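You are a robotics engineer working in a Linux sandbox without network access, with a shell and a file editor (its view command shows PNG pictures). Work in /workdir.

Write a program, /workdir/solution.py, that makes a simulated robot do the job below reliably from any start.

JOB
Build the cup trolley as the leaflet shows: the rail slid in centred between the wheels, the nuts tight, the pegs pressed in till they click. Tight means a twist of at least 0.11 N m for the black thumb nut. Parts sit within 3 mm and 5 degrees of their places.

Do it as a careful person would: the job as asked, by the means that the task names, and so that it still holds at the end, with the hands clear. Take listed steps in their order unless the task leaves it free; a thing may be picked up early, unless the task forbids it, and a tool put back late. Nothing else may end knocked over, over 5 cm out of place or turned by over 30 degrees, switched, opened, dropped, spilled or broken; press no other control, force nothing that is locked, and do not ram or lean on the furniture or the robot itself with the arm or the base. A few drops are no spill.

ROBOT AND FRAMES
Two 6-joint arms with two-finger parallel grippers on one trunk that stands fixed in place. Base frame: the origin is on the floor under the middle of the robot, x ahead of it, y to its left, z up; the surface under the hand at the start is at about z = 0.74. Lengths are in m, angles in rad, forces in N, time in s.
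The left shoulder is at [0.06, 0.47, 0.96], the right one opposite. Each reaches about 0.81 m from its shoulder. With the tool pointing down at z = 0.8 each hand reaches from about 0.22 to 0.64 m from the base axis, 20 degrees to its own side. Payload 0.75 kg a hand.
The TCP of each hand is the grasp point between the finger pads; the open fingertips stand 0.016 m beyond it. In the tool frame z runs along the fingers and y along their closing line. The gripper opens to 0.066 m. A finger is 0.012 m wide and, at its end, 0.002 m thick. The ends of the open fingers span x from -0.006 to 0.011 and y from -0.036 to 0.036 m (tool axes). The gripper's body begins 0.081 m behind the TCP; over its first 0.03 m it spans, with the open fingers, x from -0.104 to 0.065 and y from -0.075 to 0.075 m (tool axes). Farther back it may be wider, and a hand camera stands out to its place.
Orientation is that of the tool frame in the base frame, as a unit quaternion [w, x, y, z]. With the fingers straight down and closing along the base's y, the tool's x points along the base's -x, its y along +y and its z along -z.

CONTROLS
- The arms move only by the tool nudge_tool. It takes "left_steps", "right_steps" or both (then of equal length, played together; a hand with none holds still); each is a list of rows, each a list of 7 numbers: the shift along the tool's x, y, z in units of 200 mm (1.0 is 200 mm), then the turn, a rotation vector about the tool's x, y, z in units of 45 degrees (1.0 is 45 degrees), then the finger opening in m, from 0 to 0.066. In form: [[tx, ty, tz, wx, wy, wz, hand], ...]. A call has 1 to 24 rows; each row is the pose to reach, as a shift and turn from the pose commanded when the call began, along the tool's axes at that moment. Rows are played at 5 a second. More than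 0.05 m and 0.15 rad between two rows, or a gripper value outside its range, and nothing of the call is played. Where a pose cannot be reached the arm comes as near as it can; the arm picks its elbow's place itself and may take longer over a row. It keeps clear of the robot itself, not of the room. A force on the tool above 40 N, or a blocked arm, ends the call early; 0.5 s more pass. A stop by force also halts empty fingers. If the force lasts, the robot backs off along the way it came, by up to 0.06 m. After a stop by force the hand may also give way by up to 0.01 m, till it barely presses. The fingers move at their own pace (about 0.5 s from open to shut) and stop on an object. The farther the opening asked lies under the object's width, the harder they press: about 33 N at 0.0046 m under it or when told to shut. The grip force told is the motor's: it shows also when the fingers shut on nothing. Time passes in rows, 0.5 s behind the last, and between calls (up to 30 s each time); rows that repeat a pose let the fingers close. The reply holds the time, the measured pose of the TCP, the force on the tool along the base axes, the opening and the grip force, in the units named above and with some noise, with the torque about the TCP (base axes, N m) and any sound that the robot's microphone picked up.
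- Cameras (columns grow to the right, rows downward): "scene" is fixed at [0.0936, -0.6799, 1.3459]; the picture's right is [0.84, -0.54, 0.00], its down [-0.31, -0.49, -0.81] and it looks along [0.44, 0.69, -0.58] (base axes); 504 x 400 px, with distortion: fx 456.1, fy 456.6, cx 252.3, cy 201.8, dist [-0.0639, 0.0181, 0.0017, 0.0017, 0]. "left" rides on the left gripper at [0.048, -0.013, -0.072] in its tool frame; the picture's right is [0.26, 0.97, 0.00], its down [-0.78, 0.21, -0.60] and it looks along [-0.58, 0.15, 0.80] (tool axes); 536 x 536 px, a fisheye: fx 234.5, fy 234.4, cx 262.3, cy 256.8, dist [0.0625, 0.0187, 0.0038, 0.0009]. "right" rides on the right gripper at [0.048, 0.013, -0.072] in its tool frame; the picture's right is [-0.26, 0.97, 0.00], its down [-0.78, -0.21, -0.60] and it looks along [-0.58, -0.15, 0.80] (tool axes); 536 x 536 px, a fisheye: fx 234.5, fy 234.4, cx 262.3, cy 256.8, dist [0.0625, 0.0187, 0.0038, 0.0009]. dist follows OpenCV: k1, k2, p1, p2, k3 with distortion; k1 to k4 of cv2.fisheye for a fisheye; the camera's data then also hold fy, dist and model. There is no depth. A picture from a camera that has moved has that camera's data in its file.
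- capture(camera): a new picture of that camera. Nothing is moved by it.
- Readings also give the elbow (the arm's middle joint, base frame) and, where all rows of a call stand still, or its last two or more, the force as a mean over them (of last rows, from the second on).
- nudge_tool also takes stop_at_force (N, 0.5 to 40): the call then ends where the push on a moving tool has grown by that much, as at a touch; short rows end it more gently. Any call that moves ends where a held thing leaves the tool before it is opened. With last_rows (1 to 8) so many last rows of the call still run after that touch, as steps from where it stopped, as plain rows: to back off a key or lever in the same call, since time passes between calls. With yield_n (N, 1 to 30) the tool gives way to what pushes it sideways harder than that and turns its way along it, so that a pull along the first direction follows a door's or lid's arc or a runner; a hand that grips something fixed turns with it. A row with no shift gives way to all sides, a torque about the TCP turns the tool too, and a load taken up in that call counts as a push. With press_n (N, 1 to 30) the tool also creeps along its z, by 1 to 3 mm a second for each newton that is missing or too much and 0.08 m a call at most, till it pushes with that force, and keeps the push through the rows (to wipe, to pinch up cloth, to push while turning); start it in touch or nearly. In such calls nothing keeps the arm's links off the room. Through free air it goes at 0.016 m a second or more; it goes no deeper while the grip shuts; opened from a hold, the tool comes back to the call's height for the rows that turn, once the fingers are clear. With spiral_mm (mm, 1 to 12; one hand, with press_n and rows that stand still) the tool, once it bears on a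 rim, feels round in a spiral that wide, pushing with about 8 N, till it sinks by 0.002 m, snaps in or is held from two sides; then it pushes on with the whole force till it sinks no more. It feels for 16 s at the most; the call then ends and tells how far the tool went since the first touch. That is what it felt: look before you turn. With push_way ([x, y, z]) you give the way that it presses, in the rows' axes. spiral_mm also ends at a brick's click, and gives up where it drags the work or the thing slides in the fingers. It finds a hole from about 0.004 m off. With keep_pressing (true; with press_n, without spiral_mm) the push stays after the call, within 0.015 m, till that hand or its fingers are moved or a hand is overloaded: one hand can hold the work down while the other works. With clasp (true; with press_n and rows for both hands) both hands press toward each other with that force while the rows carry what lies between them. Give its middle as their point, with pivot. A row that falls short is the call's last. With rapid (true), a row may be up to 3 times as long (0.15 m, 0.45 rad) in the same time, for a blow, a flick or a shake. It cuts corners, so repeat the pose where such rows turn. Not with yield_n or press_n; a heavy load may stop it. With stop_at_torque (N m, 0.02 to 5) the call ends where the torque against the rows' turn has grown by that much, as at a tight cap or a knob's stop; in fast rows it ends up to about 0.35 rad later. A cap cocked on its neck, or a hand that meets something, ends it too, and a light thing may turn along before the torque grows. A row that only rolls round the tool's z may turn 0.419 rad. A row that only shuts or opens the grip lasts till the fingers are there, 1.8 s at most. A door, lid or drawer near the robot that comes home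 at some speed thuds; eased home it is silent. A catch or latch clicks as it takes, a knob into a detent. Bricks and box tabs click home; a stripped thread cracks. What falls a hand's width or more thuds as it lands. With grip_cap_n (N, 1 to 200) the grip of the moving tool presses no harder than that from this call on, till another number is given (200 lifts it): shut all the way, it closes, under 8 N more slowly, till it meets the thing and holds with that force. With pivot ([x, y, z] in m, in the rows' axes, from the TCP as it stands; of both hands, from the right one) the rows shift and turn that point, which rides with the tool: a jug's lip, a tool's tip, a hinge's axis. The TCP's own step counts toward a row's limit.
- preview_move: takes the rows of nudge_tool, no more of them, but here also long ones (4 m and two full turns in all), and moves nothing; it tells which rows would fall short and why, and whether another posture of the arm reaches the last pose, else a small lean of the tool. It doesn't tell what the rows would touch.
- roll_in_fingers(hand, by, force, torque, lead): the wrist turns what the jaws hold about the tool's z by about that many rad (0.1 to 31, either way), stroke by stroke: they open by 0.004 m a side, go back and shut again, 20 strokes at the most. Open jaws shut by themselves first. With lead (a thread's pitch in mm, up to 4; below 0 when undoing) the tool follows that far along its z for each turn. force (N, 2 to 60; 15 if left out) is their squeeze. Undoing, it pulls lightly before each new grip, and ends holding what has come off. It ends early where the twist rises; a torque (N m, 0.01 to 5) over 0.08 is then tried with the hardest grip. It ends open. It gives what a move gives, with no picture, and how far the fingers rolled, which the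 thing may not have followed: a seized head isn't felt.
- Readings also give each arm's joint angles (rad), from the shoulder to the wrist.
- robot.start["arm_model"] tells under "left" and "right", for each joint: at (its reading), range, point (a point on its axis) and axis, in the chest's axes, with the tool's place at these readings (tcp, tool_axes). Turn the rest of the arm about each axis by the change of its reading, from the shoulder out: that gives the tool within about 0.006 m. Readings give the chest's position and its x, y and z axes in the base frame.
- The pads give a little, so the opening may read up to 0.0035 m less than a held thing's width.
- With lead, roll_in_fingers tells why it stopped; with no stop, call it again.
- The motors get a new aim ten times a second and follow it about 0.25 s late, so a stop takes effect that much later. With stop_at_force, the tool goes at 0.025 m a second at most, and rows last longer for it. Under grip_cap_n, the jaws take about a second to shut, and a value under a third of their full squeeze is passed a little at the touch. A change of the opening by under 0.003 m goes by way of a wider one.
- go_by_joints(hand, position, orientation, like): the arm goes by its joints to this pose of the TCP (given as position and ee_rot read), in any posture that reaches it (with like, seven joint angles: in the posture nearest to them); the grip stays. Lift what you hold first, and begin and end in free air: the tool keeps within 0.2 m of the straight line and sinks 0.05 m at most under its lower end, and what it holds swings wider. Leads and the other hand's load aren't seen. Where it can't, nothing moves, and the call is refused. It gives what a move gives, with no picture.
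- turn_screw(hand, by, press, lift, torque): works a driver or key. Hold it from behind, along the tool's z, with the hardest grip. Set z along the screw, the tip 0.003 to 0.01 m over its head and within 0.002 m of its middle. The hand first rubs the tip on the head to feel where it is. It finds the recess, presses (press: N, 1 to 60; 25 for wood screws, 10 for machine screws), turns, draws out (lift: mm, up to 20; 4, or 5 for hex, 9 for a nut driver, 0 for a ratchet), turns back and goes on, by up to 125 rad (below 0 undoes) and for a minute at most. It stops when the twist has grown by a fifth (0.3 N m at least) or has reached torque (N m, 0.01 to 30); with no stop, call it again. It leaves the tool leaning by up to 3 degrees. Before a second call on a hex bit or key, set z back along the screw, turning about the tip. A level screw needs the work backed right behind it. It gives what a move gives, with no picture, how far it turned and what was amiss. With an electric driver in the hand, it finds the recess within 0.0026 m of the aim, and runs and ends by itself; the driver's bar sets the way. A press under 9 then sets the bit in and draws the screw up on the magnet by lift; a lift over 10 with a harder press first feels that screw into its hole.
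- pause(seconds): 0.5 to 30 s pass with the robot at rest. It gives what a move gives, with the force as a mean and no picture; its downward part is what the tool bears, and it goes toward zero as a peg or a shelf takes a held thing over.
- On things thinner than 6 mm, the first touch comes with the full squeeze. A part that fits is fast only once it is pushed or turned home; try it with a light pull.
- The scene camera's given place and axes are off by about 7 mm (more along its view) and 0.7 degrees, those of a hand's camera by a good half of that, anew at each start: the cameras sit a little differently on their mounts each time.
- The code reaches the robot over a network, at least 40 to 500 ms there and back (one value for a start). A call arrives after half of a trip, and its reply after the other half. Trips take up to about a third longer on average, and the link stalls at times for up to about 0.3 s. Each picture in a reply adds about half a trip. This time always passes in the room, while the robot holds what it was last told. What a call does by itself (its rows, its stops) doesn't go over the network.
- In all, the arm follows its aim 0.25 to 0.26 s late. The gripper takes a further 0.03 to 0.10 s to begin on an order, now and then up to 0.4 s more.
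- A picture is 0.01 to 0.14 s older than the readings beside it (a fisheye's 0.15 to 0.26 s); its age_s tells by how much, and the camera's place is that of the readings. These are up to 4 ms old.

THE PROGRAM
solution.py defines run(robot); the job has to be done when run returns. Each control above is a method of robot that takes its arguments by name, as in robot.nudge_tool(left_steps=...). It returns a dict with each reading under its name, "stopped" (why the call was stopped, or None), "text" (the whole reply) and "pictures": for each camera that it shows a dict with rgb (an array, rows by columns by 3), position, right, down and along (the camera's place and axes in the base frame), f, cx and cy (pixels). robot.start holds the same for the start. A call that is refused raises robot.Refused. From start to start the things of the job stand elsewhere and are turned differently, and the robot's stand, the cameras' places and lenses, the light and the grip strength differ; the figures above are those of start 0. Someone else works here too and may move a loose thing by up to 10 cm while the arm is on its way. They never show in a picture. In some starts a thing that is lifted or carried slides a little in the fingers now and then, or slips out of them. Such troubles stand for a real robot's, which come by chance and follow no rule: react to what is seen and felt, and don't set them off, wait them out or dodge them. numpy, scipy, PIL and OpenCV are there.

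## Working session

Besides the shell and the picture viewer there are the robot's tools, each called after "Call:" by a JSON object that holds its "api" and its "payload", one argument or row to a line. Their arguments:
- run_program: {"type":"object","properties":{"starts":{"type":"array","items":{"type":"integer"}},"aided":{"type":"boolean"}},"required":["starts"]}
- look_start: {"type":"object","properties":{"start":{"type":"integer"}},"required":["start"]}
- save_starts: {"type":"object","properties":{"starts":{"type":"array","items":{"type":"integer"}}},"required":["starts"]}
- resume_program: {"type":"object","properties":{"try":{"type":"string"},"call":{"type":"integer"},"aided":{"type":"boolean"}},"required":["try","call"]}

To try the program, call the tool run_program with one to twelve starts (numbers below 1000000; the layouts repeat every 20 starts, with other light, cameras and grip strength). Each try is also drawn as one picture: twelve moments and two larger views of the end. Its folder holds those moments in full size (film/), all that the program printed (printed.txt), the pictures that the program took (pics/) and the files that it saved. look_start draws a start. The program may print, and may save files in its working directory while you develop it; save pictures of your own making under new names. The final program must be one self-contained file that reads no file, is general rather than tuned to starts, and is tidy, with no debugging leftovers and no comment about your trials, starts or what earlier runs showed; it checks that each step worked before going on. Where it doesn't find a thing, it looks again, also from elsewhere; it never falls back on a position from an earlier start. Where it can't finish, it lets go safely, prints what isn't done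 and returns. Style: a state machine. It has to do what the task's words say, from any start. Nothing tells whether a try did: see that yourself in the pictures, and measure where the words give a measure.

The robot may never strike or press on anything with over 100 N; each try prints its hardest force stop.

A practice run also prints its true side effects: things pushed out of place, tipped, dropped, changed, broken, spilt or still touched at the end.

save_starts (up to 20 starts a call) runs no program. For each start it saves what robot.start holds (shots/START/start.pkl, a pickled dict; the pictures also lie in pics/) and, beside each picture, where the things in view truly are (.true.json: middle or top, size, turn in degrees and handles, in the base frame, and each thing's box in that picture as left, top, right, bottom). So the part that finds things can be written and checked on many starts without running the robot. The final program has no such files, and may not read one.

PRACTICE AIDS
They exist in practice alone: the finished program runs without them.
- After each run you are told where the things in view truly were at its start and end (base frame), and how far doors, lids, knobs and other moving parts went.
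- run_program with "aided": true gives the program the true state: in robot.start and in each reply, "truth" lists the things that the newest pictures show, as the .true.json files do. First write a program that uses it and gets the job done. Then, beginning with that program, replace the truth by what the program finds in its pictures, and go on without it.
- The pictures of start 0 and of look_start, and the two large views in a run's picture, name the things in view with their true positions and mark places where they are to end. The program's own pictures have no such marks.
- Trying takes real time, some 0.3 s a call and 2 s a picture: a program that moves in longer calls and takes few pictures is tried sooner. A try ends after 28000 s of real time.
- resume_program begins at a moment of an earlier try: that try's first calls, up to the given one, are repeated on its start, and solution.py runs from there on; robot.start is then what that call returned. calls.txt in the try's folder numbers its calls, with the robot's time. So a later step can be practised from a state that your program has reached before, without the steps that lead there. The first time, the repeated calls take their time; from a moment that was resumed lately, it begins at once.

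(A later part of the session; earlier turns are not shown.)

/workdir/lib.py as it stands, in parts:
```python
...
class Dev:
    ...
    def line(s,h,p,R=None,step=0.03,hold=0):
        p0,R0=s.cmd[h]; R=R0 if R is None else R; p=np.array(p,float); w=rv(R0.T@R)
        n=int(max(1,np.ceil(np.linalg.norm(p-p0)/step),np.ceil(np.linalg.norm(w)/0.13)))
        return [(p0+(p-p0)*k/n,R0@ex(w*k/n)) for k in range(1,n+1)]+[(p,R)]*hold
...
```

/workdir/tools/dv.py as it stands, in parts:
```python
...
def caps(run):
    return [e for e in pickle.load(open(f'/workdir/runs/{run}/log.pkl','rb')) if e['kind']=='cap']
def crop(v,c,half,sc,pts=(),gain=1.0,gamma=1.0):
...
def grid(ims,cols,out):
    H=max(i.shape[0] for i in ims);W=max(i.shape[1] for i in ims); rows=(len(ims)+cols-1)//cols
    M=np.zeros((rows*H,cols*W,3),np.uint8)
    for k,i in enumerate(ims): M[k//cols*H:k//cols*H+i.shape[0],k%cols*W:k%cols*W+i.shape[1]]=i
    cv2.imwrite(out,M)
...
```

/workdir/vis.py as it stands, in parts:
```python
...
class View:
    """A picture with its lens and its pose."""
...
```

```bash
cd /workdir && ls tools runs v | head -150 && cat tools/dv.py tools/ba.py tools/ba2.py tools/dettest.py tools/mont.py
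```

```text
runs:
002_start0
003_start0
004_start0
004_start1
004_start2
004_start3
005_start18
006_start10
006_start14
006_start17
006_start2
006_start3
006_start5
006_start8
006_start9

tools:
ba.py
ba2.py
chroma.py
dettest.py
dv.py
fr.py
fr2.py
mont.py

v:
a.png
b.png
ba.pkl
ba2.pkl
ba3.pkl
m0.png
m12.png
m18.png
m6.png
s0.png
s1.png
s2.png
s3.png
import sys; sys.path.insert(0,'/workdir')
import pickle, numpy as np, cv2
from vis import *
import lib
def caps(run):
    return [e for e in pickle.load(open(f'/workdir/runs/{run}/log.pkl','rb')) if e['kind']=='cap']
def crop(v,c,half,sc,pts=(),gain=1.0,gamma=1.0):
    M=np.array([[sc,0,-(c[0]-half)*sc],[0,sc,-(c[1]-half)*sc]],float)
    im=cv2.warpAffine(v.rgb[...,::-1].copy(),M,(int(2*half*sc),)*2,flags=cv2.INTER_CUBIC)
    im=(np.clip(im*gain/255,0,1)**gamma*255).astype(np.uint8).copy()
    cols=[(0,0,255),(0,255,0),(255,0,255),(255,255,0)]
    for k,P in enumerate(pts):
        for p in np.reshape(P,(-1,2)):
            q=M@[p[0],p[1],1]
            if abs(q).max()<5000: cv2.circle(im,(int(round(q[0]*8)),int(round(q[1]*8))),8 if sc>2.5 else 4,cols[k%4],-1,cv2.LINE_AA,3)
    return im
def grid(ims,cols,out):
    H=max(i.shape[0] for i in ims);W=max(i.shape[1] for i in ims); rows=(len(ims)+cols-1)//cols
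    M=np.zeros((rows*H,cols*W,3),np.uint8)
    for k,i in enumerate(ims): M[k//cols*H:k//cols*H+i.shape[0],k%cols*W:k%cols*W+i.shape[1]]=i
    cv2.imwrite(out,M)
def virt(v,P,fov,n=500,up=UP):
    # pinhole view towards world point P
    z=unit(np.asarray(P)-v.pose[:3,3]); x=unit(np.cross(z,up)); y=np.cross(z,x)
    g=np.linspace(-1,1,n)*np.tan(fov/2); X,Y=np.meshgrid(g,g)
    D=z+X[...,None]*x+Y[...,None]*y
    px=v.pixels(v.pose[:3,3]+D).astype(np.float32)
    return np.clip(cv2.remap(v.rgb[...,::-1].copy(),px,None,cv2.INTER_CUBIC),0,255).astype(np.uint8)
import sys; sys.path.insert(0,'/workdir/tools')
from dv import *
from scipy.optimize import least_squares
def plate(g):
    S=[Slab(g['pl'],g['pw'],g['pc'],0,g['pt'])]
    for sx in (1,-1):
        for sy in (1,-1):
            at=(sx*g['sx'],sy*g['sy'])
            S+=[Round([(g['ar'],g['pt']),(g['ar'],g['ah']-0.7),(g['ar']-.7,g['ah'])],at),Round([(g['tr'],g['ah']),(g['tr'],g['th']-.7),(g['tr']-.7,g['th'])],at)]
    return S
def deck(g):
    S=[Slab(g['dl'],g['dw'],g['dc'],0,g['dt']),Round([(g['br'],g['dt']),(g['br'],g['bh']-1),(g['br']-1,g['bh'])])]
    for sx in (1,-1):
        for sy in (1,-1): S.append(Round([],(sx*g['hx'],sy*g['hy']),[(g['hr'],g['dt'])]))
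    for at in ((0,g['p0']),(g['p1x'],g['p1y']),(-g['p1x'],g['p1y'])): S.append(Round([],at,[(g['pr'],g['dt'])]))
    return S
def wheel(g): return [Round([(10.5,0),(10.5,1),(g['wr2'],1),(g['wr'],8-g['wf']),(g['wr'],8+g['wf']),(g['wr2'],g['wz'])]),Round([(g['hub'],g['wz']),(g['hub'],16)],rims=[(g['wb'],16)])]
def spacer(g): return [Round([(g['sr'],0),(g['sr'],9)],rims=[(g['sb'],9)])]
def nut(g): return [Round([(g['nr']-1,0),(g['nr'],1),(g['nr'],13),(g['nr']-1,14)])]
def cork(g): return [Round([(g['cr'],0),(g['cr'],g['ch'])])]
def rail(g): return [Slab(220,20,0.01,0,20)]
G=dict(dict(pl=150,pw=84,pc=8,pt=8,sx=55,sy=25.5,ar=5,ah=34,tr=3,th=56,dl=150,dw=102,dc=8,dt=10,br=20,bh=24,hx=55,hy=25.5,hr=3.7,p0=41,p1x=36,p1y=-20.5,pr=3.7,wr=18,wr2=13.5,wf=1.5,wz=14.5,hub=10.5,wb=5.3,sr=8.5,sb=5.5,nr=10,cr=28,ch=17),pt=10,sx=56,sy=26,ah=35,tr=2.8,hx=56,hy=26,wr2=12,wz=14,wb=5.7,dw=101)
MK={'black axle plate':plate,'blue trolley deck':deck,'white rail wheel':wheel,'aluminium spacer':spacer,'black thumb nut':nut,'cork cup pad':cork,'slotted aluminium rail':rail}
def fingermask(v,h,op=0.066):
    m=np.zeros((536,536),np.uint8); cv2.circle(m,(int(v.centre[0]),int(v.centre[1])),290,1,-1); m[:3]=0; m[:,:3]=0; m[:,-3:]=0; m[490:]=0
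    polys=[[(188,222),(198,255),(175,450),(140,536),(0,536),(0,310),(60,295)],[(330,185),(536,200),(536,536),(460,500),(415,410),(330,225)]]
    if h=='left': polys=[[(190,175),(190,205),(85,430),(60,536),(0,536),(0,195)],[(345,215),(480,280),(536,290),(536,536),(390,536),(365,440),(330,245)]]
    for p in polys: cv2.fillPoly(m,[np.array(p)],0)
    v.clear=m
def things(truth):
    return [(t['name'],frame([t['centre'][0],t['centre'][1],0.74],rot_z(t['yaw']*DEG))) for t in truth if t['name'] in MK]
def coarse(v,objs,g):
    O=[v.outline(MK[n](g),T,4)+(T,) for n,T in objs if 'rail' not in n.split()[-1]]
    P=np.vstack([apply(o[3],o[0]) for o in O]); N=np.vstack([o[2] for o in O])
    for span,n in ((7,15),(1.0,5)):
        C=apply(inv(v.pose),P); best=(-1,None)
        for a in np.linspace(-span,span,n):
          for b in np.linspace(-span,span,n):
            for c in np.linspace(-span/2,span/2,5):
                R=spin(np.array([a,b,c])*DEG); px=v.lens(C@R)
                sc=np.sum(np.sqrt(v.contrast(px,N))*(v.sample(v.clear,px)>0))
                if sc>best[0]: best=(sc,R)
        v.pose=v.pose@frame(R=best[1])
def measure(v,objs,g,reach):
    M=[]
    for k,(n,T) in enumerate(objs):
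        if n.endswith('rail'): continue
        P,px,N=v.outline(MK[n](g),T,3)
        if len(P)<6: continue
        d,s=v.edge_offsets(px,N,reach); ok=s>3
        M.append((k,P[ok],px[ok]+d[ok,None]*N[ok],N[ok],np.minimum(s[ok]/10,1)))
    return M
def camfit(v,objs,g,reaches=(8,6,4,3,2)):
    for reach in reaches:
        M=measure(v,objs,g,reach)
        P=np.vstack([apply(objs[m[0]][1],m[1]) for m in M]); Q,N,W=(np.concatenate([m[i] for m in M]) for i in (2,3,4))
        def f(x): return W*np.sum((v.lens(apply(inv(v.pose@frame(x[:3],spin(x[3:]))),P))-Q)*N,1)
        s=least_squares(f,np.zeros(6),loss='cauchy',f_scale=reach/4,x_scale=[.001]*3+[.01]*3); x=s.x
        v.pose=v.pose@frame(x[:3],spin(x[3:]))
    return np.median(np.abs(s.fun))
if __name__=='__main__':
    C=caps('005_start18')[:-1]; V=[View(c['pic']) for c in C]
    objs=things(C[0]['truth']); 
    for c in C:
        for n,T in things(c['truth']):
            if not any(np.linalg.norm(T[:2,3]-t[:2,3])<0.005 for m,t in objs): objs.append((n,T))
    print(len(objs)); ims=[]
    for c,v in zip(C,V):
        fingermask(v,c['cam']); coarse(v,objs,G); e=camfit(v,objs,G)
        print(c['tag'],round(e,2),np.round((v.pose[:3,3]-v.told[:3,3])*1e3,1),np.round(turn_of(v.pose[:3,:3]@v.told[:3,:3].T)/DEG,2))
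        ims.append(crop(v,(268,268),268,1,[v.outline(MK[n](G),T,3)[1] for n,T in objs]))
    pickle.dump(([v.pose for v in V],objs),open('/workdir/v/ba.pkl','wb'))
    grid([ims[i] for i in (0,1,4,5,6,12)],3,'/workdir/v/a.png')
import sys; sys.path.insert(0,'/workdir/tools')
from ba import *
def score(v,objs,g):
    s=0
    for n,T in objs:
        if n.endswith('rail'): continue
        P,px,N=v.outline(MK[n](g),T,3)
        if len(P)>3: s+=np.sum(np.sqrt(v.contrast(px,N))-1.5)
    return s
def search(v,objs,g,init,rng,tries=10):
    O=[v.outline(MK[n](g),T,4)+(T,) for n,T in objs if not n.endswith('rail')]
    best=(-1e9,None)
    for k in range(tries):
        v.pose=frame(init[:3,3]+rng.normal(0,0.005,3)*(k>0),init[:3,:3])
        coarse2(v,objs,g); camfit(v,objs,g,(8,6,4,3,2)); s=score(v,objs,g)
        if s>best[0]: best=(s,v.pose.copy())
    v.pose=best[1]; return best[0]
def coarse2(v,objs,g):
    O=[v.outline(MK[n](g),T,5)+(T,) for n,T in objs if not n.endswith('rail')]
    P=np.vstack([apply(o[3],o[0]) for o in O]); N=np.vstack([o[2] for o in O])
    C=apply(inv(v.pose),P); a=np.arange(-4,4.1,0.8); W=np.array([(x,y,z) for x in a for y in a for z in (-2,0,2)])*DEG
    R=Rotation.from_rotvec(W).as_matrix(); px=v.lens(np.einsum('nj,kji->kni',C,R))
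    sc=np.sum(np.sqrt(v.contrast(px,N[None]))*(v.sample(v.clear,px)>0),1); v.pose=v.pose@frame(R=R[np.argmax(sc)])
def bundle(V,objs,g,keys,reach,intr=False):
    # linearised: geometry sensitivities by nearest contour point
    from scipy.spatial import cKDTree
    nv,no,ng=len(V),len(objs),len(keys); A=[];b=[];AI=[]
    for i,v in enumerate(V):
        for k,P,Q,N,W in measure(v,objs,g,reach):
            if len(P)<3: continue
            T=objs[k][1]; f=lambda pose,T: np.sum((v.lens(apply(inv(pose)@T,P))-Q)*N,1)
            r=f(v.pose,T); J=np.zeros((len(P),6*nv+3*no+ng))
            for j in range(6):
                x=np.zeros(6); x[j]=1e-5; J[:,6*i+j]=(f(v.pose@frame(x[:3],spin(x[3:])),T)-r)/1e-5
            for j in range(3):
                x=np.zeros(3); x[j]=1e-5; J[:,6*nv+3*k+j]=(f(v.pose,T@frame([x[0],x[1],0],rot_z(x[2])))-r)/1e-5
            px=v.pixels(apply(T,P))
            u=px-v.centre; rr=np.sum(u*u,1)/v.focal[0]**2; un=np.sum(u*N,1)
            Ji=np.zeros((len(P),8)); o=4*(v.name=='left')
            if intr: Ji[:,o:o+4]=np.c_[un/v.focal[0],N[:,0],N[:,1],un*rr*0.01]
            AI.append(Ji*(W/np.sqrt(1+(r/(reach/4))**2))[:,None])
            for j,key in enumerate(keys):
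                if key not in USES[objs[k][0]]: continue
                g2=dict(g); g2[key]+=0.1
                _,p2,n2=v.outline(MK[objs[k][0]](g2),T,0.5)
                if len(p2)<3: continue
                dd,ii=cKDTree(np.c_[p2,2*n2]).query(np.c_[px,2*N])
                J[:,6*nv+3*no+j]=np.where(dd<1,np.sum((p2[ii]-px)*(n2[ii]+N)/2,1)/0.1,0)
            w=W/np.sqrt(1+(r/(reach/4))**2); A.append(J*w[:,None]); b.append(r*w)
    A=np.c_[np.vstack(A),np.vstack(AI)]; b=np.concatenate(b)
    pr=np.r_[[1]*(6*nv),[1/0.0003,1/0.0003,1/0.01]*no,[1]*ng,[0.3]*8]
    x0=np.zeros(len(pr))
    for k in range(no): 
        D=inv(OBJ0[k])@objs[k][1]; x0[6*nv+3*k:6*nv+3*k+3]=[D[0,3],D[1,3],np.arctan2(D[1,0],D[0,0])]
    H=A.T@A+np.diag(pr**2); x=-np.linalg.solve(H,A.T@b+pr**2*x0); sd=np.sqrt(np.diag(np.linalg.inv(H)))*0.5
    for i,v in enumerate(V): v.pose=v.pose@frame(x[6*i:6*i+3],spin(x[6*i+3:6*i+6]))
    for k in range(no):
        y=x[6*nv+3*k:][:3]; objs[k]=(objs[k][0],objs[k][1]@frame([y[0],y[1],0],rot_z(y[2])))
    for j,key in enumerate(keys): g[key]+=np.clip(x[6*nv+3*no+j],-1.5,1.5)
    for v in V:
        y=x[-8:][4*(v.name=='left'):][:4]; v.focal=v.focal+y[0]; v.centre=v.centre+y[1:3]; v.dist[0]+=0.01*y[3]
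    print('rms',np.sqrt(np.mean(b**2)).round(3),end=' ')
    return sd[6*nv+3*no:]
class Spy(dict):
    def __getitem__(s,k): s.used.add(k); return dict.__getitem__(s,k)
USES={}
for n,f in MK.items():
    s=Spy(G); s.used=set(); f(s); USES[n]=s.used
if __name__=='__main__':
    C=caps('005_start18')[:-1]; V=[View(c['pic']) for c in C]; _,objs=pickle.load(open('/workdir/v/ba.pkl','rb')); OBJ0=[o[1] for o in objs]
    rng=np.random.default_rng(0); PO=pickle.load(open('/workdir/v/ba2.pkl','rb'))[0]; Z=[]
    for c,v in zip(C,V):
        fingermask(v,c['cam']); v.name=c['cam']; w,t={'right':([-2.5,-1,6],[0,-4,-8]),'left':([0.5,-3.3,-0.4],[2,-7,-9])}[c['cam']]
        v.pose=PO[len(Z)]; Z.append(0)
        if 0: s=search(v,objs,G,frame(v.told[:3,3]+np.array(t)*MM,spin(np.array(w)*DEG)@v.told[:3,:3]),rng)
    use=[i for i in range(len(V)) if i not in (8,9,10)]
    keys=[k for k in G if k not in ('pl','th')]
    for reach in (6,6,6,5,4,4,3,3,2,2,2,2): sd=bundle([V[i] for i in use],objs,G,keys if reach<4 else [],reach,True)
    for i in (0,13): print(V[i].focal,V[i].centre,V[i].dist,[C[i]['pic'][k] for k in ('f','fy','cx','cy','dist')])
    print([(n[:9],np.round((T[:2,3]-T0[:2,3])*1e3,1).tolist()) for (n,T),T0 in zip(objs,OBJ0)])
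    print({k:(round(G[k],2),round(s,2)) for k,s in zip(keys,sd.tolist())}.__repr__().replace('np.float64',''))
    for c,v in zip(C,V): print(c['tag'],np.round((v.pose[:3,3]-v.told[:3,3])*1e3,1),np.round(turn_of(v.pose[:3,:3]@v.told[:3,:3].T)/DEG,2))
    ims=[crop(v,(268,268),268,1,[v.outline(MK[n](G),T,3)[1] for n,T in objs]) for v in V]
    pickle.dump(([v.pose for v in V],objs,G),open('/workdir/v/ba3.pkl','wb'))
    grid([ims[i] for i in (1,4,5,6,7,14)],3,'/workdir/v/a.png')
import sys,time,glob; sys.path.insert(0,'/workdir/tools')
from ba import *
from det import *
NAME={'black axle plate':'plate','blue trolley deck':'deck','white rail wheel':'wheel','aluminium spacer':'spacer','black thumb nut':'nut','cork cup pad':'pad','slotted aluminium rail':'rail'}
def alltruth(s):
    import json
    T={}
    for c in ['scene','left','right']:
        for t in json.load(open(f'/workdir/shots/{s%20}/pics/000_{c}.true.json'))['things']:
            if t['name'] in NAME: T[(t['name'],tuple(t['centre']))]=t
    return list(T.values())
def show(v,found):
    im=v.rgb[...,::-1].astype(np.uint8).copy()
    for k,F in found.items():
        for sc,x,y,a in F:
            p=v.pixels(np.array([x,y,TABLE+LOOKS[k][1]*MM])); cv2.circle(im,tuple(int(u) for u in p),2,(0,0,255),-1); cv2.putText(im,f'{k[:2]}{sc*100:.0f}',(int(p[0])+6,int(p[1])-6),0,0.4,(0,255,255),1)
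            if LOOKS[k][2]:
                q=np.array([[1,1,0],[1,-1,0],[-1,-1,0],[-1,1,0]])*np.r_[LOOKS[k][0],0]*MM/2
                cv2.polylines(im,[v.pixels(q@rot_z(a).T+[x,y,TABLE+LOOKS[k][1]*MM]).astype(np.int32)],True,(0,255,0),1)
    return im
if __name__=='__main__':
    ims=[]
    for s,h in ((0,'left'),(1,'right'),(3,'left'),(7,'right'),(10,'left'),(13,'left'),(16,'left'),(17,'right'),(19,'right')):
        v=View(pickle.load(open(f'shots/{s}/start.pkl','rb'))['pictures'][h]); fingermask(v,h); t=time.time(); P=Plan(v)
        found={k:P.find(k,0.35) for k in LOOKS}; print(time.time()-t); ims.append(show(v,found)[:380])
    grid(ims,3,'v/a.png')
import sys,cv2,numpy as np,os
# usage: mont.py out cols scale [rot] files...
out=sys.argv[1]; cols=int(sys.argv[2]); sc=float(sys.argv[3]); fs=sys.argv[4:]
rot=False; crop=None
while fs and (fs[0]=='rot' or fs[0].startswith('crop=')):
    if fs[0]=='rot': rot=True
    else: crop=[int(v) for v in fs[0][5:].split(',')]
    fs=fs[1:]
ims=[]
for f in fs:
    im=cv2.imread(f)
    if crop: im=im[crop[1]:crop[3],crop[0]:crop[2]]
    if rot: im=cv2.rotate(im,cv2.ROTATE_180)
    im=cv2.resize(im,None,fx=sc,fy=sc,interpolation=cv2.INTER_CUBIC if sc>=1 else cv2.INTER_AREA)
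    cv2.putText(im,os.path.basename(f)[:-4],(4,16),0,0.5,(0,255,255),1)
    ims.append(im)
H=max(i.shape[0] for i in ims);W=max(i.shape[1] for i in ims)
rows=(len(ims)+cols-1)//cols
M=np.zeros((rows*H,cols*W,3),np.uint8)
for k,i in enumerate(ims): M[k//cols*H:k//cols*H+i.shape[0],k%cols*W:k%cols*W+i.shape[1]]=i
cv2.imwrite(out,M)
```

View /workdir/start0/pics/000_scene.png

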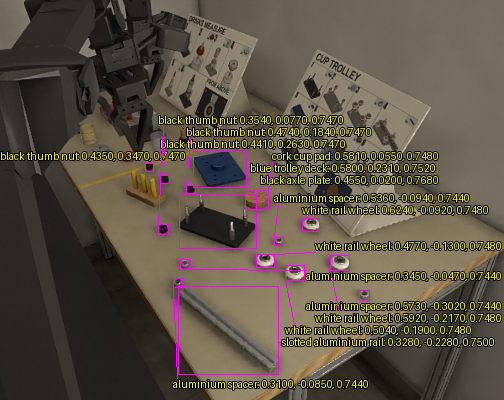

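View /workdir/start0/pics/000_right.png

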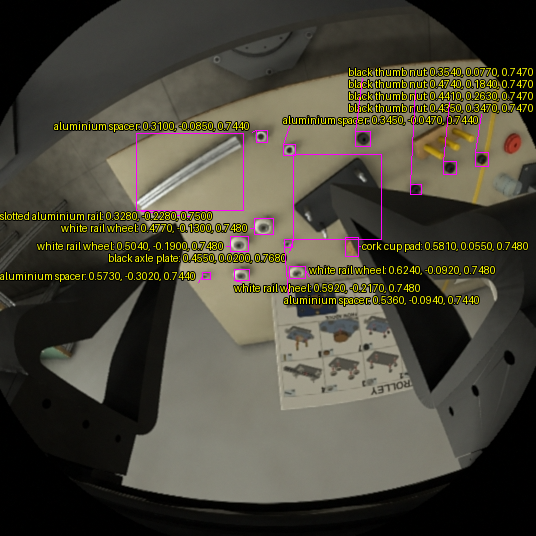

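```bash
cd /workdir && python3 - <<'E'
import sys; sys.path.insert(0,'tools')
from dv import *
C=caps('005_start18')
print([(i,c['cam'],c['tag']) for i,c in enumerate(C)])
import json
print(json.dumps(C[0]['truth'][:30])[:3000])
E
ls runs/002_start0/pics runs/003_start0/pics; cat start0/pics/000_scene.true.json 2>/dev/null | head -50; ls start0 start0/pics
```

```text
[(0, 'right', 'plate'), (1, 'right', 'plate'), (2, 'right', 'plate'), (3, 'right', 'plate'), (4, 'right', 'plate'), (5, 'right', 'stud'), (6, 'right', 'wheel'), (7, 'right', 'wheel'), (8, 'right', 'spacer'), (9, 'right', 'spacer'), (10, 'right', 'railend'), (11, 'right', 'cork'), (12, 'left', 'deck'), (13, 'left', 'deck'), (14, 'left', 'deck'), (15, 'left', 'nut'), (16, 'left', 'pegs'), (17, 'scene', '')]
[{"name": "black axle plate", "centre": [0.325, -0.029, 0.768], "size": [0.15, 0.084, 0.056], "yaw": -169.0, "tilt": 0, "foot_top_z": [0.74, 0.796]}, {"name": "aluminium spacer", "centre": [0.36, -0.371, 0.744], "size": [0.017, 0.017, 0.009], "yaw": -88.0, "tilt": 0, "foot_top_z": [0.74, 0.749]}, {"name": "white rail wheel", "centre": [0.415, -0.155, 0.748], "size": [0.036, 0.036, 0.016], "yaw": -106.0, "tilt": 0, "foot_top_z": [0.74, 0.756]}, {"name": "aluminium spacer", "centre": [0.522, -0.269, 0.744], "size": [0.017, 0.017, 0.009], "yaw": 62.0, "tilt": 0, "foot_top_z": [0.74, 0.749]}, {"name": "white rail wheel", "centre": [0.463, -0.236, 0.748], "size": [0.036, 0.036, 0.016], "yaw": -66.0, "tilt": 0, "foot_top_z": [0.74, 0.756]}, {"name": "aluminium spacer", "centre": [0.443, -0.295, 0.744], "size": [0.017, 0.017, 0.009], "yaw": -126.0, "tilt": 0, "foot_top_z": [0.74, 0.749]}, {"name": "white rail wheel", "centre": [0.552, -0.325, 0.748], "size": [0.036, 0.036, 0.016], "yaw": -94.0, "tilt": 0, "foot_top_z":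 [0.74, 0.756]}, {"name": "aluminium spacer", "centre": [0.456, -0.078, 0.744], "size": [0.017, 0.017, 0.009], "yaw": -31.0, "tilt": 0, "foot_top_z": [0.74, 0.749]}, {"name": "white rail wheel", "centre": [0.479, -0.165, 0.748], "size": [0.036, 0.036, 0.016], "yaw": -63.0, "tilt": 0, "foot_top_z": [0.74, 0.756]}, {"name": "slotted aluminium rail", "centre": [0.318, -0.21, 0.75], "size": [0.22, 0.02, 0.02], "yaw": -116.0, "tilt": 0, "foot_top_z": [0.74, 0.76]}, {"name": "blue trolley deck", "centre": [0.518, 0.131, 0.752], "size": [0.15, 0.102, 0.024], "yaw": -96.0, "tilt": 0, "foot_top_z": [0.74, 0.764]}, {"name": "cork cup pad", "centre": [0.54, -0.077, 0.748], "size": [0.056, 0.056, 0.017], "yaw": 56.0, "tilt": 0, "foot_top_z": [0.74, 0.757]}, {"name": "black thumb nut", "centre": [0.321, 0.285, 0.747], "size": [0.02, 0.02, 0.014], "yaw": -68.0, "tilt": 0, "foot_top_z": [0.74, 0.754]}, {"name": "black thumb nut", "centre": [0.395, 0.239, 0.747], "size": [0.02, 0.02, 0.014], "yaw": -82.0, "tilt": 0, "foot_top_z": [0.74, 0.754]}, {"name": "black thumb nut", "centre": [0.317, 0.094, 0.747], "size": [0.02, 0.02, 0.014], "yaw": -107.0, "tilt": 0, "foot_top_z": [0.74, 0.754]}, {"name": "black thumb nut", "centre": [0.479, 0.023, 0.747], "size": [0.02, 0.02, 0.014], "yaw": -156.0, "tilt": 0, "foot_top_z": [0.74, 0.754]}]
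runs/002_start0/pics:
000_left.json
000_left.png
000_right.json
000_right.png
000_scene.json
000_scene.png
002_left.json
002_left.png
004_right.json
004_right.png
010_right.json
010_right.png
015_right.json
015_right.png
017_right.json
017_right.png
019_right.json
019_right.png
021_right.json
021_right.png
024_left.json
024_left.png
026_left.json
026_left.png
028_left.json
028_left.png
030_left.json
030_left.png
031_scene.json
031_scene.png

runs/003_start0/pics:
000_left.json
000_left.png
000_right.json
000_right.png
000_scene.json
000_scene.png
003_right.json
003_right.png
start0:
pics

start0/pics:
000_left.json
000_left.png
000_right.json
000_right.png
000_scene.json
000_scene.png
```

```bash
cd /workdir && python3 tools/mont.py v/a.png 1 2.2 rot runs/003_start0/pics/003_right.png && python3 - <<'E'
import sys; sys.path.insert(0,'tools')
from dv import *
C=caps('005_start18')
grid([cv2.cvtColor(C[i]['pic']['rgb'],cv2.COLOR_RGB2BGR)[::-1,::-1] for i in (5,6,8,10,15,16)],3,'v/b.png')
E
```

```text
(no output)
```

View /workdir/v/a.png

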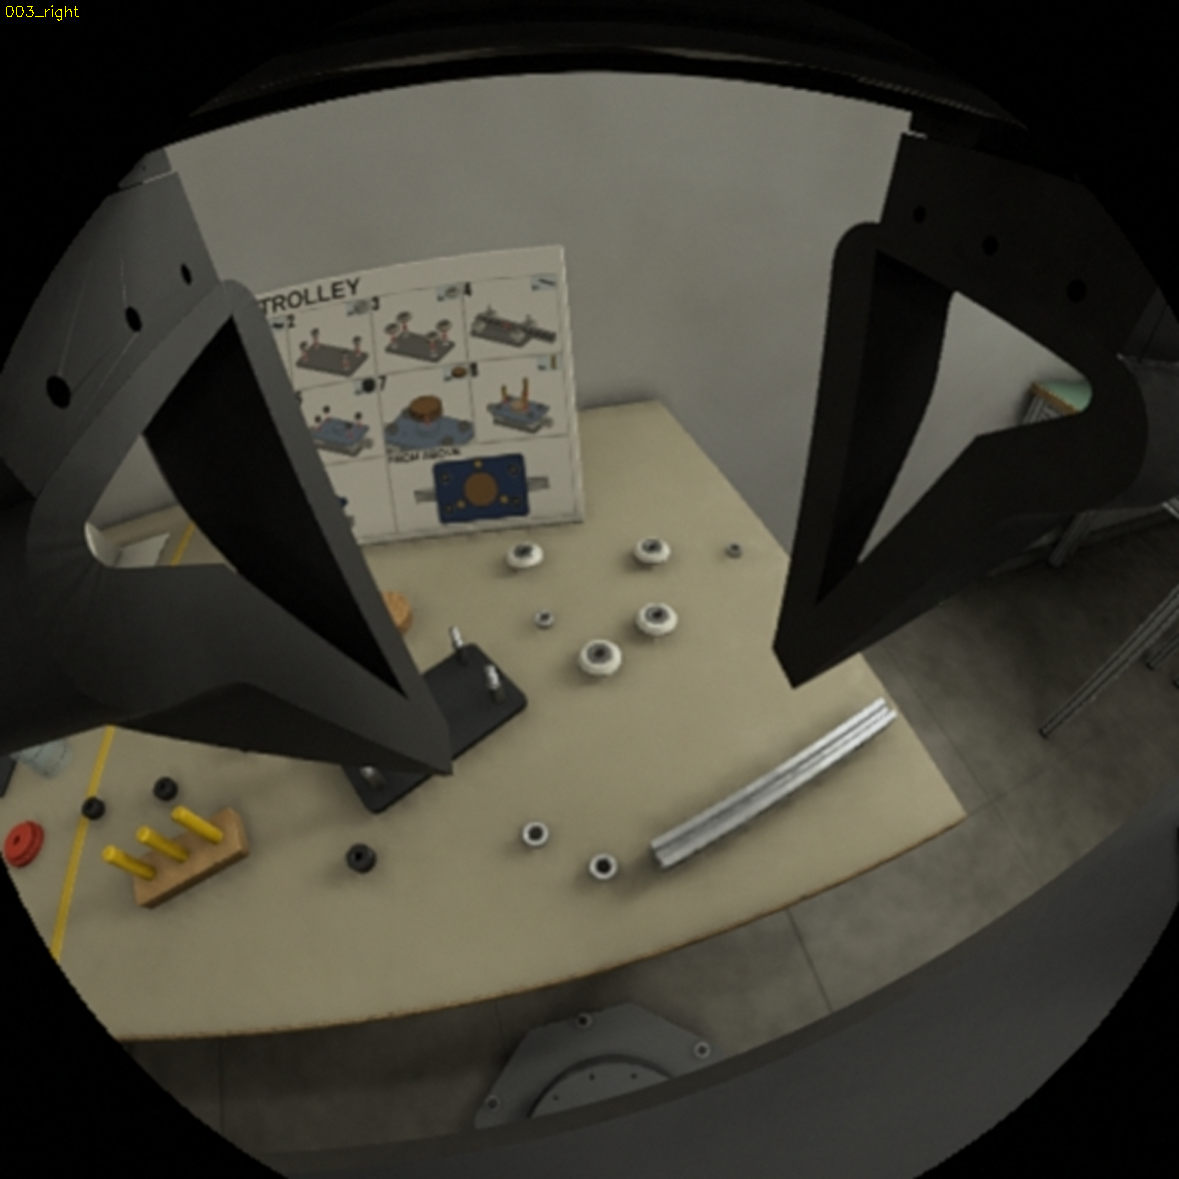

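View /workdir/v/b.png

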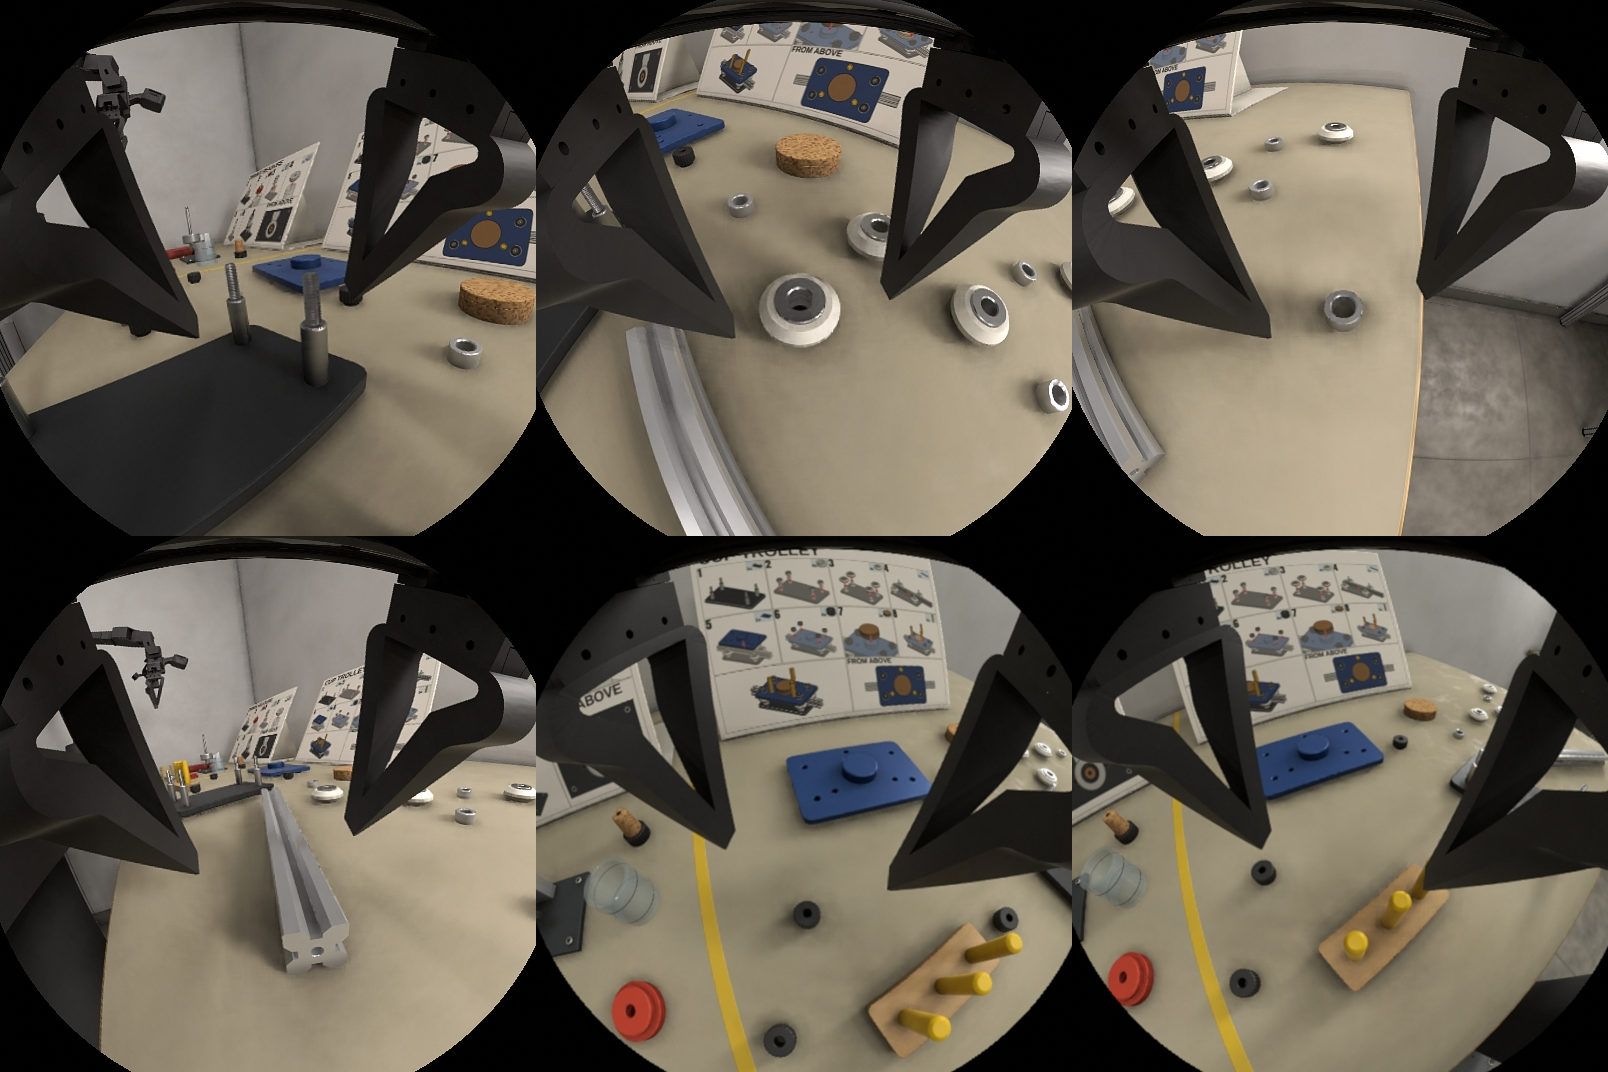

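```bash
cd /workdir && python3 - <<'E'
import sys; sys.path.insert(0,'tools')
from dv import *
C=[c for c in caps('006_start9') if c['tag']=='f']
print([(c['cam'],c['last'][c['cam']+'_grip_width']) for c in C])
grid([crop(View(c['pic']),(268,268),268,0.9,gamma=0.5) for c in C],4,'v/a.png')
import json
print(set(t['foot_top_z'][0] for s in range(20) for t in json.load(open(f'shots/{s}/pics/000_scene.true.json'))['things']))
E
```

```text
[('right', 0.0658), ('right', 0.0399), ('right', 0.0204), ('right', 0.0), ('left', 0.0661), ('left', 0.0401), ('left', 0.02), ('left', 0.0002)]
{0.74}
```

View /workdir/v/a.png

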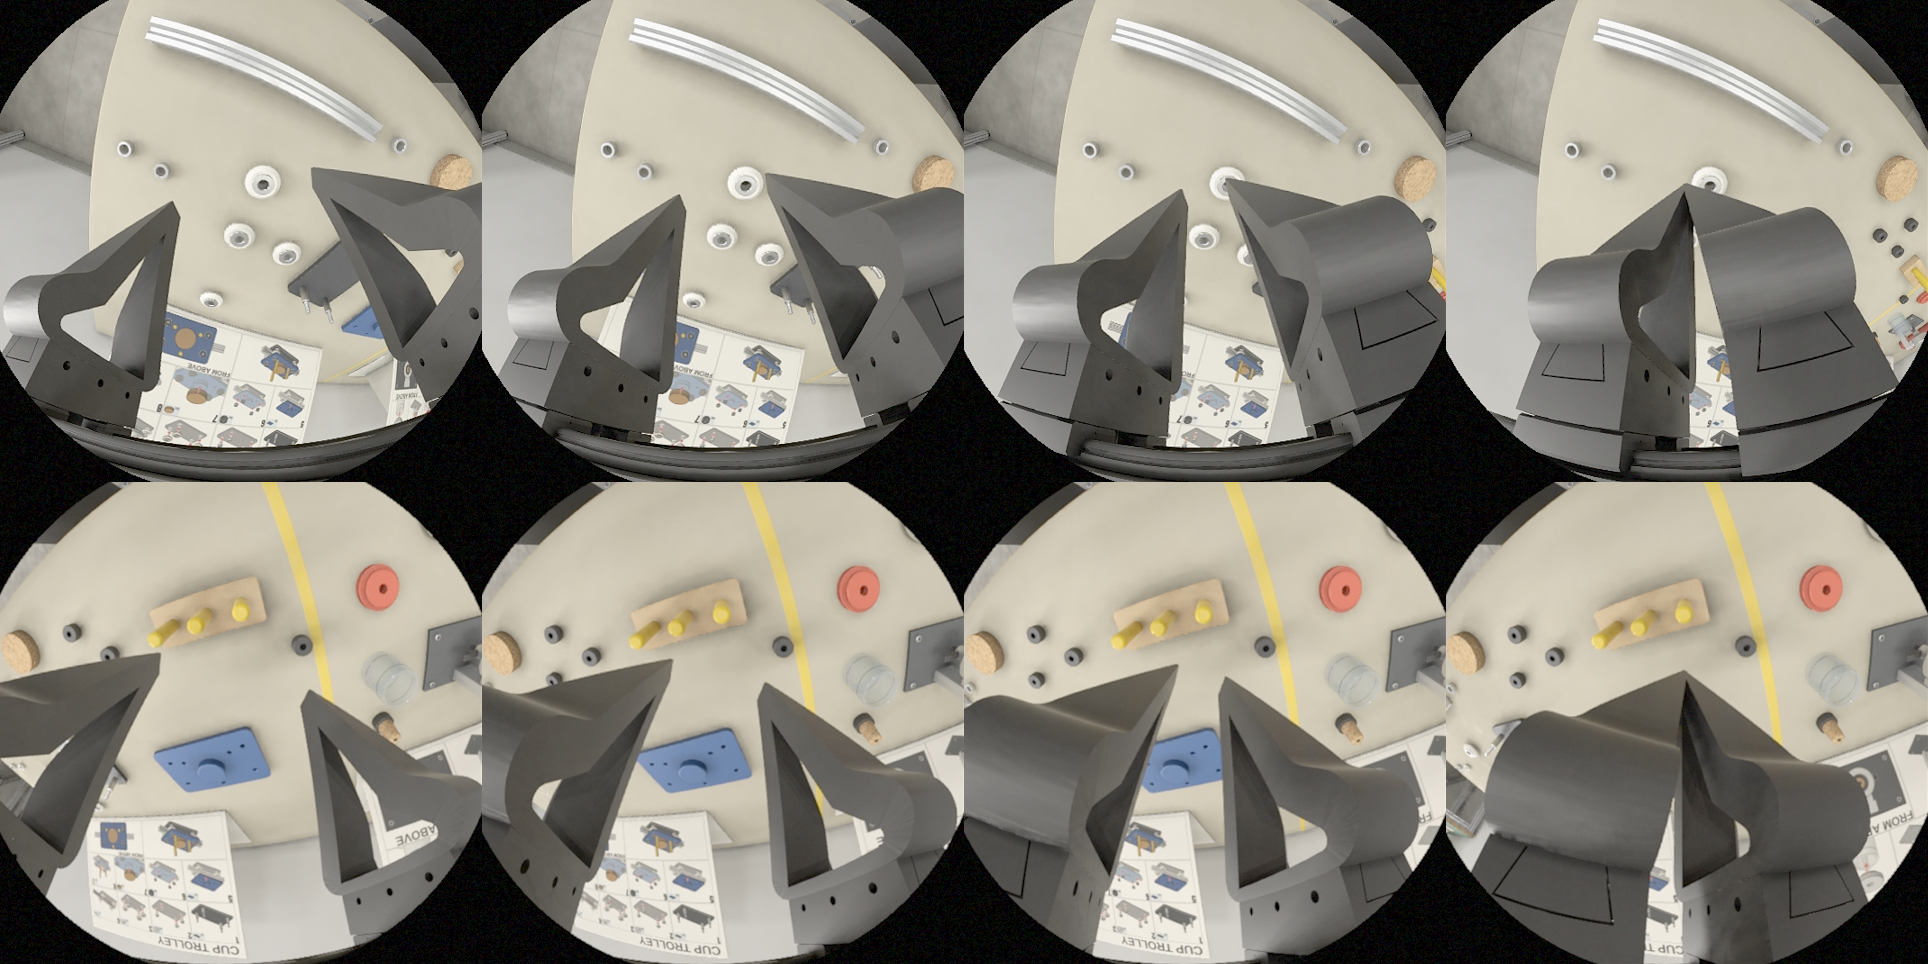

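```bash
cd /workdir && cat > tools/zoom.py <<'E'
import sys; sys.path.insert(0,'/workdir/tools')
from dv import *
def ruled(v,c,half,sc,gamma=0.55,pts=(),step=20):
    im=crop(v,c,half,sc,pts=pts,gamma=gamma)
    for a in range(int(np.ceil((c[0]-half)/step))*step,int(c[0]+half),step):
        x=int((a-c[0]+half)*sc); cv2.line(im,(x,0),(x,8),(0,0,255)); cv2.putText(im,str(a),(x-12,20),0,0.38,(0,0,255))
        for b in range(int(np.ceil((c[1]-half)/step))*step,int(c[1]+half),step): cv2.circle(im,(x,int((b-c[1]+half)*sc)),1,(0,0,255),-1)
    for b in range(int(np.ceil((c[1]-half)/step))*step,int(c[1]+half),step):
        y=int((b-c[1]+half)*sc); cv2.putText(im,str(b),(2,y+4),0,0.38,(0,0,255))
    return im
E
python3 - <<'E'
import sys; sys.path.insert(0,'/workdir/tools')
from zoom import *
C=[c for c in caps('006_start9') if c['tag']=='f']
grid([ruled(View(C[i]['pic']),(268,335),268,1.75)[150:830] for i in (0,2,1,3)],2,'/workdir/v/a.png')
E
```

```text
(no output)
```

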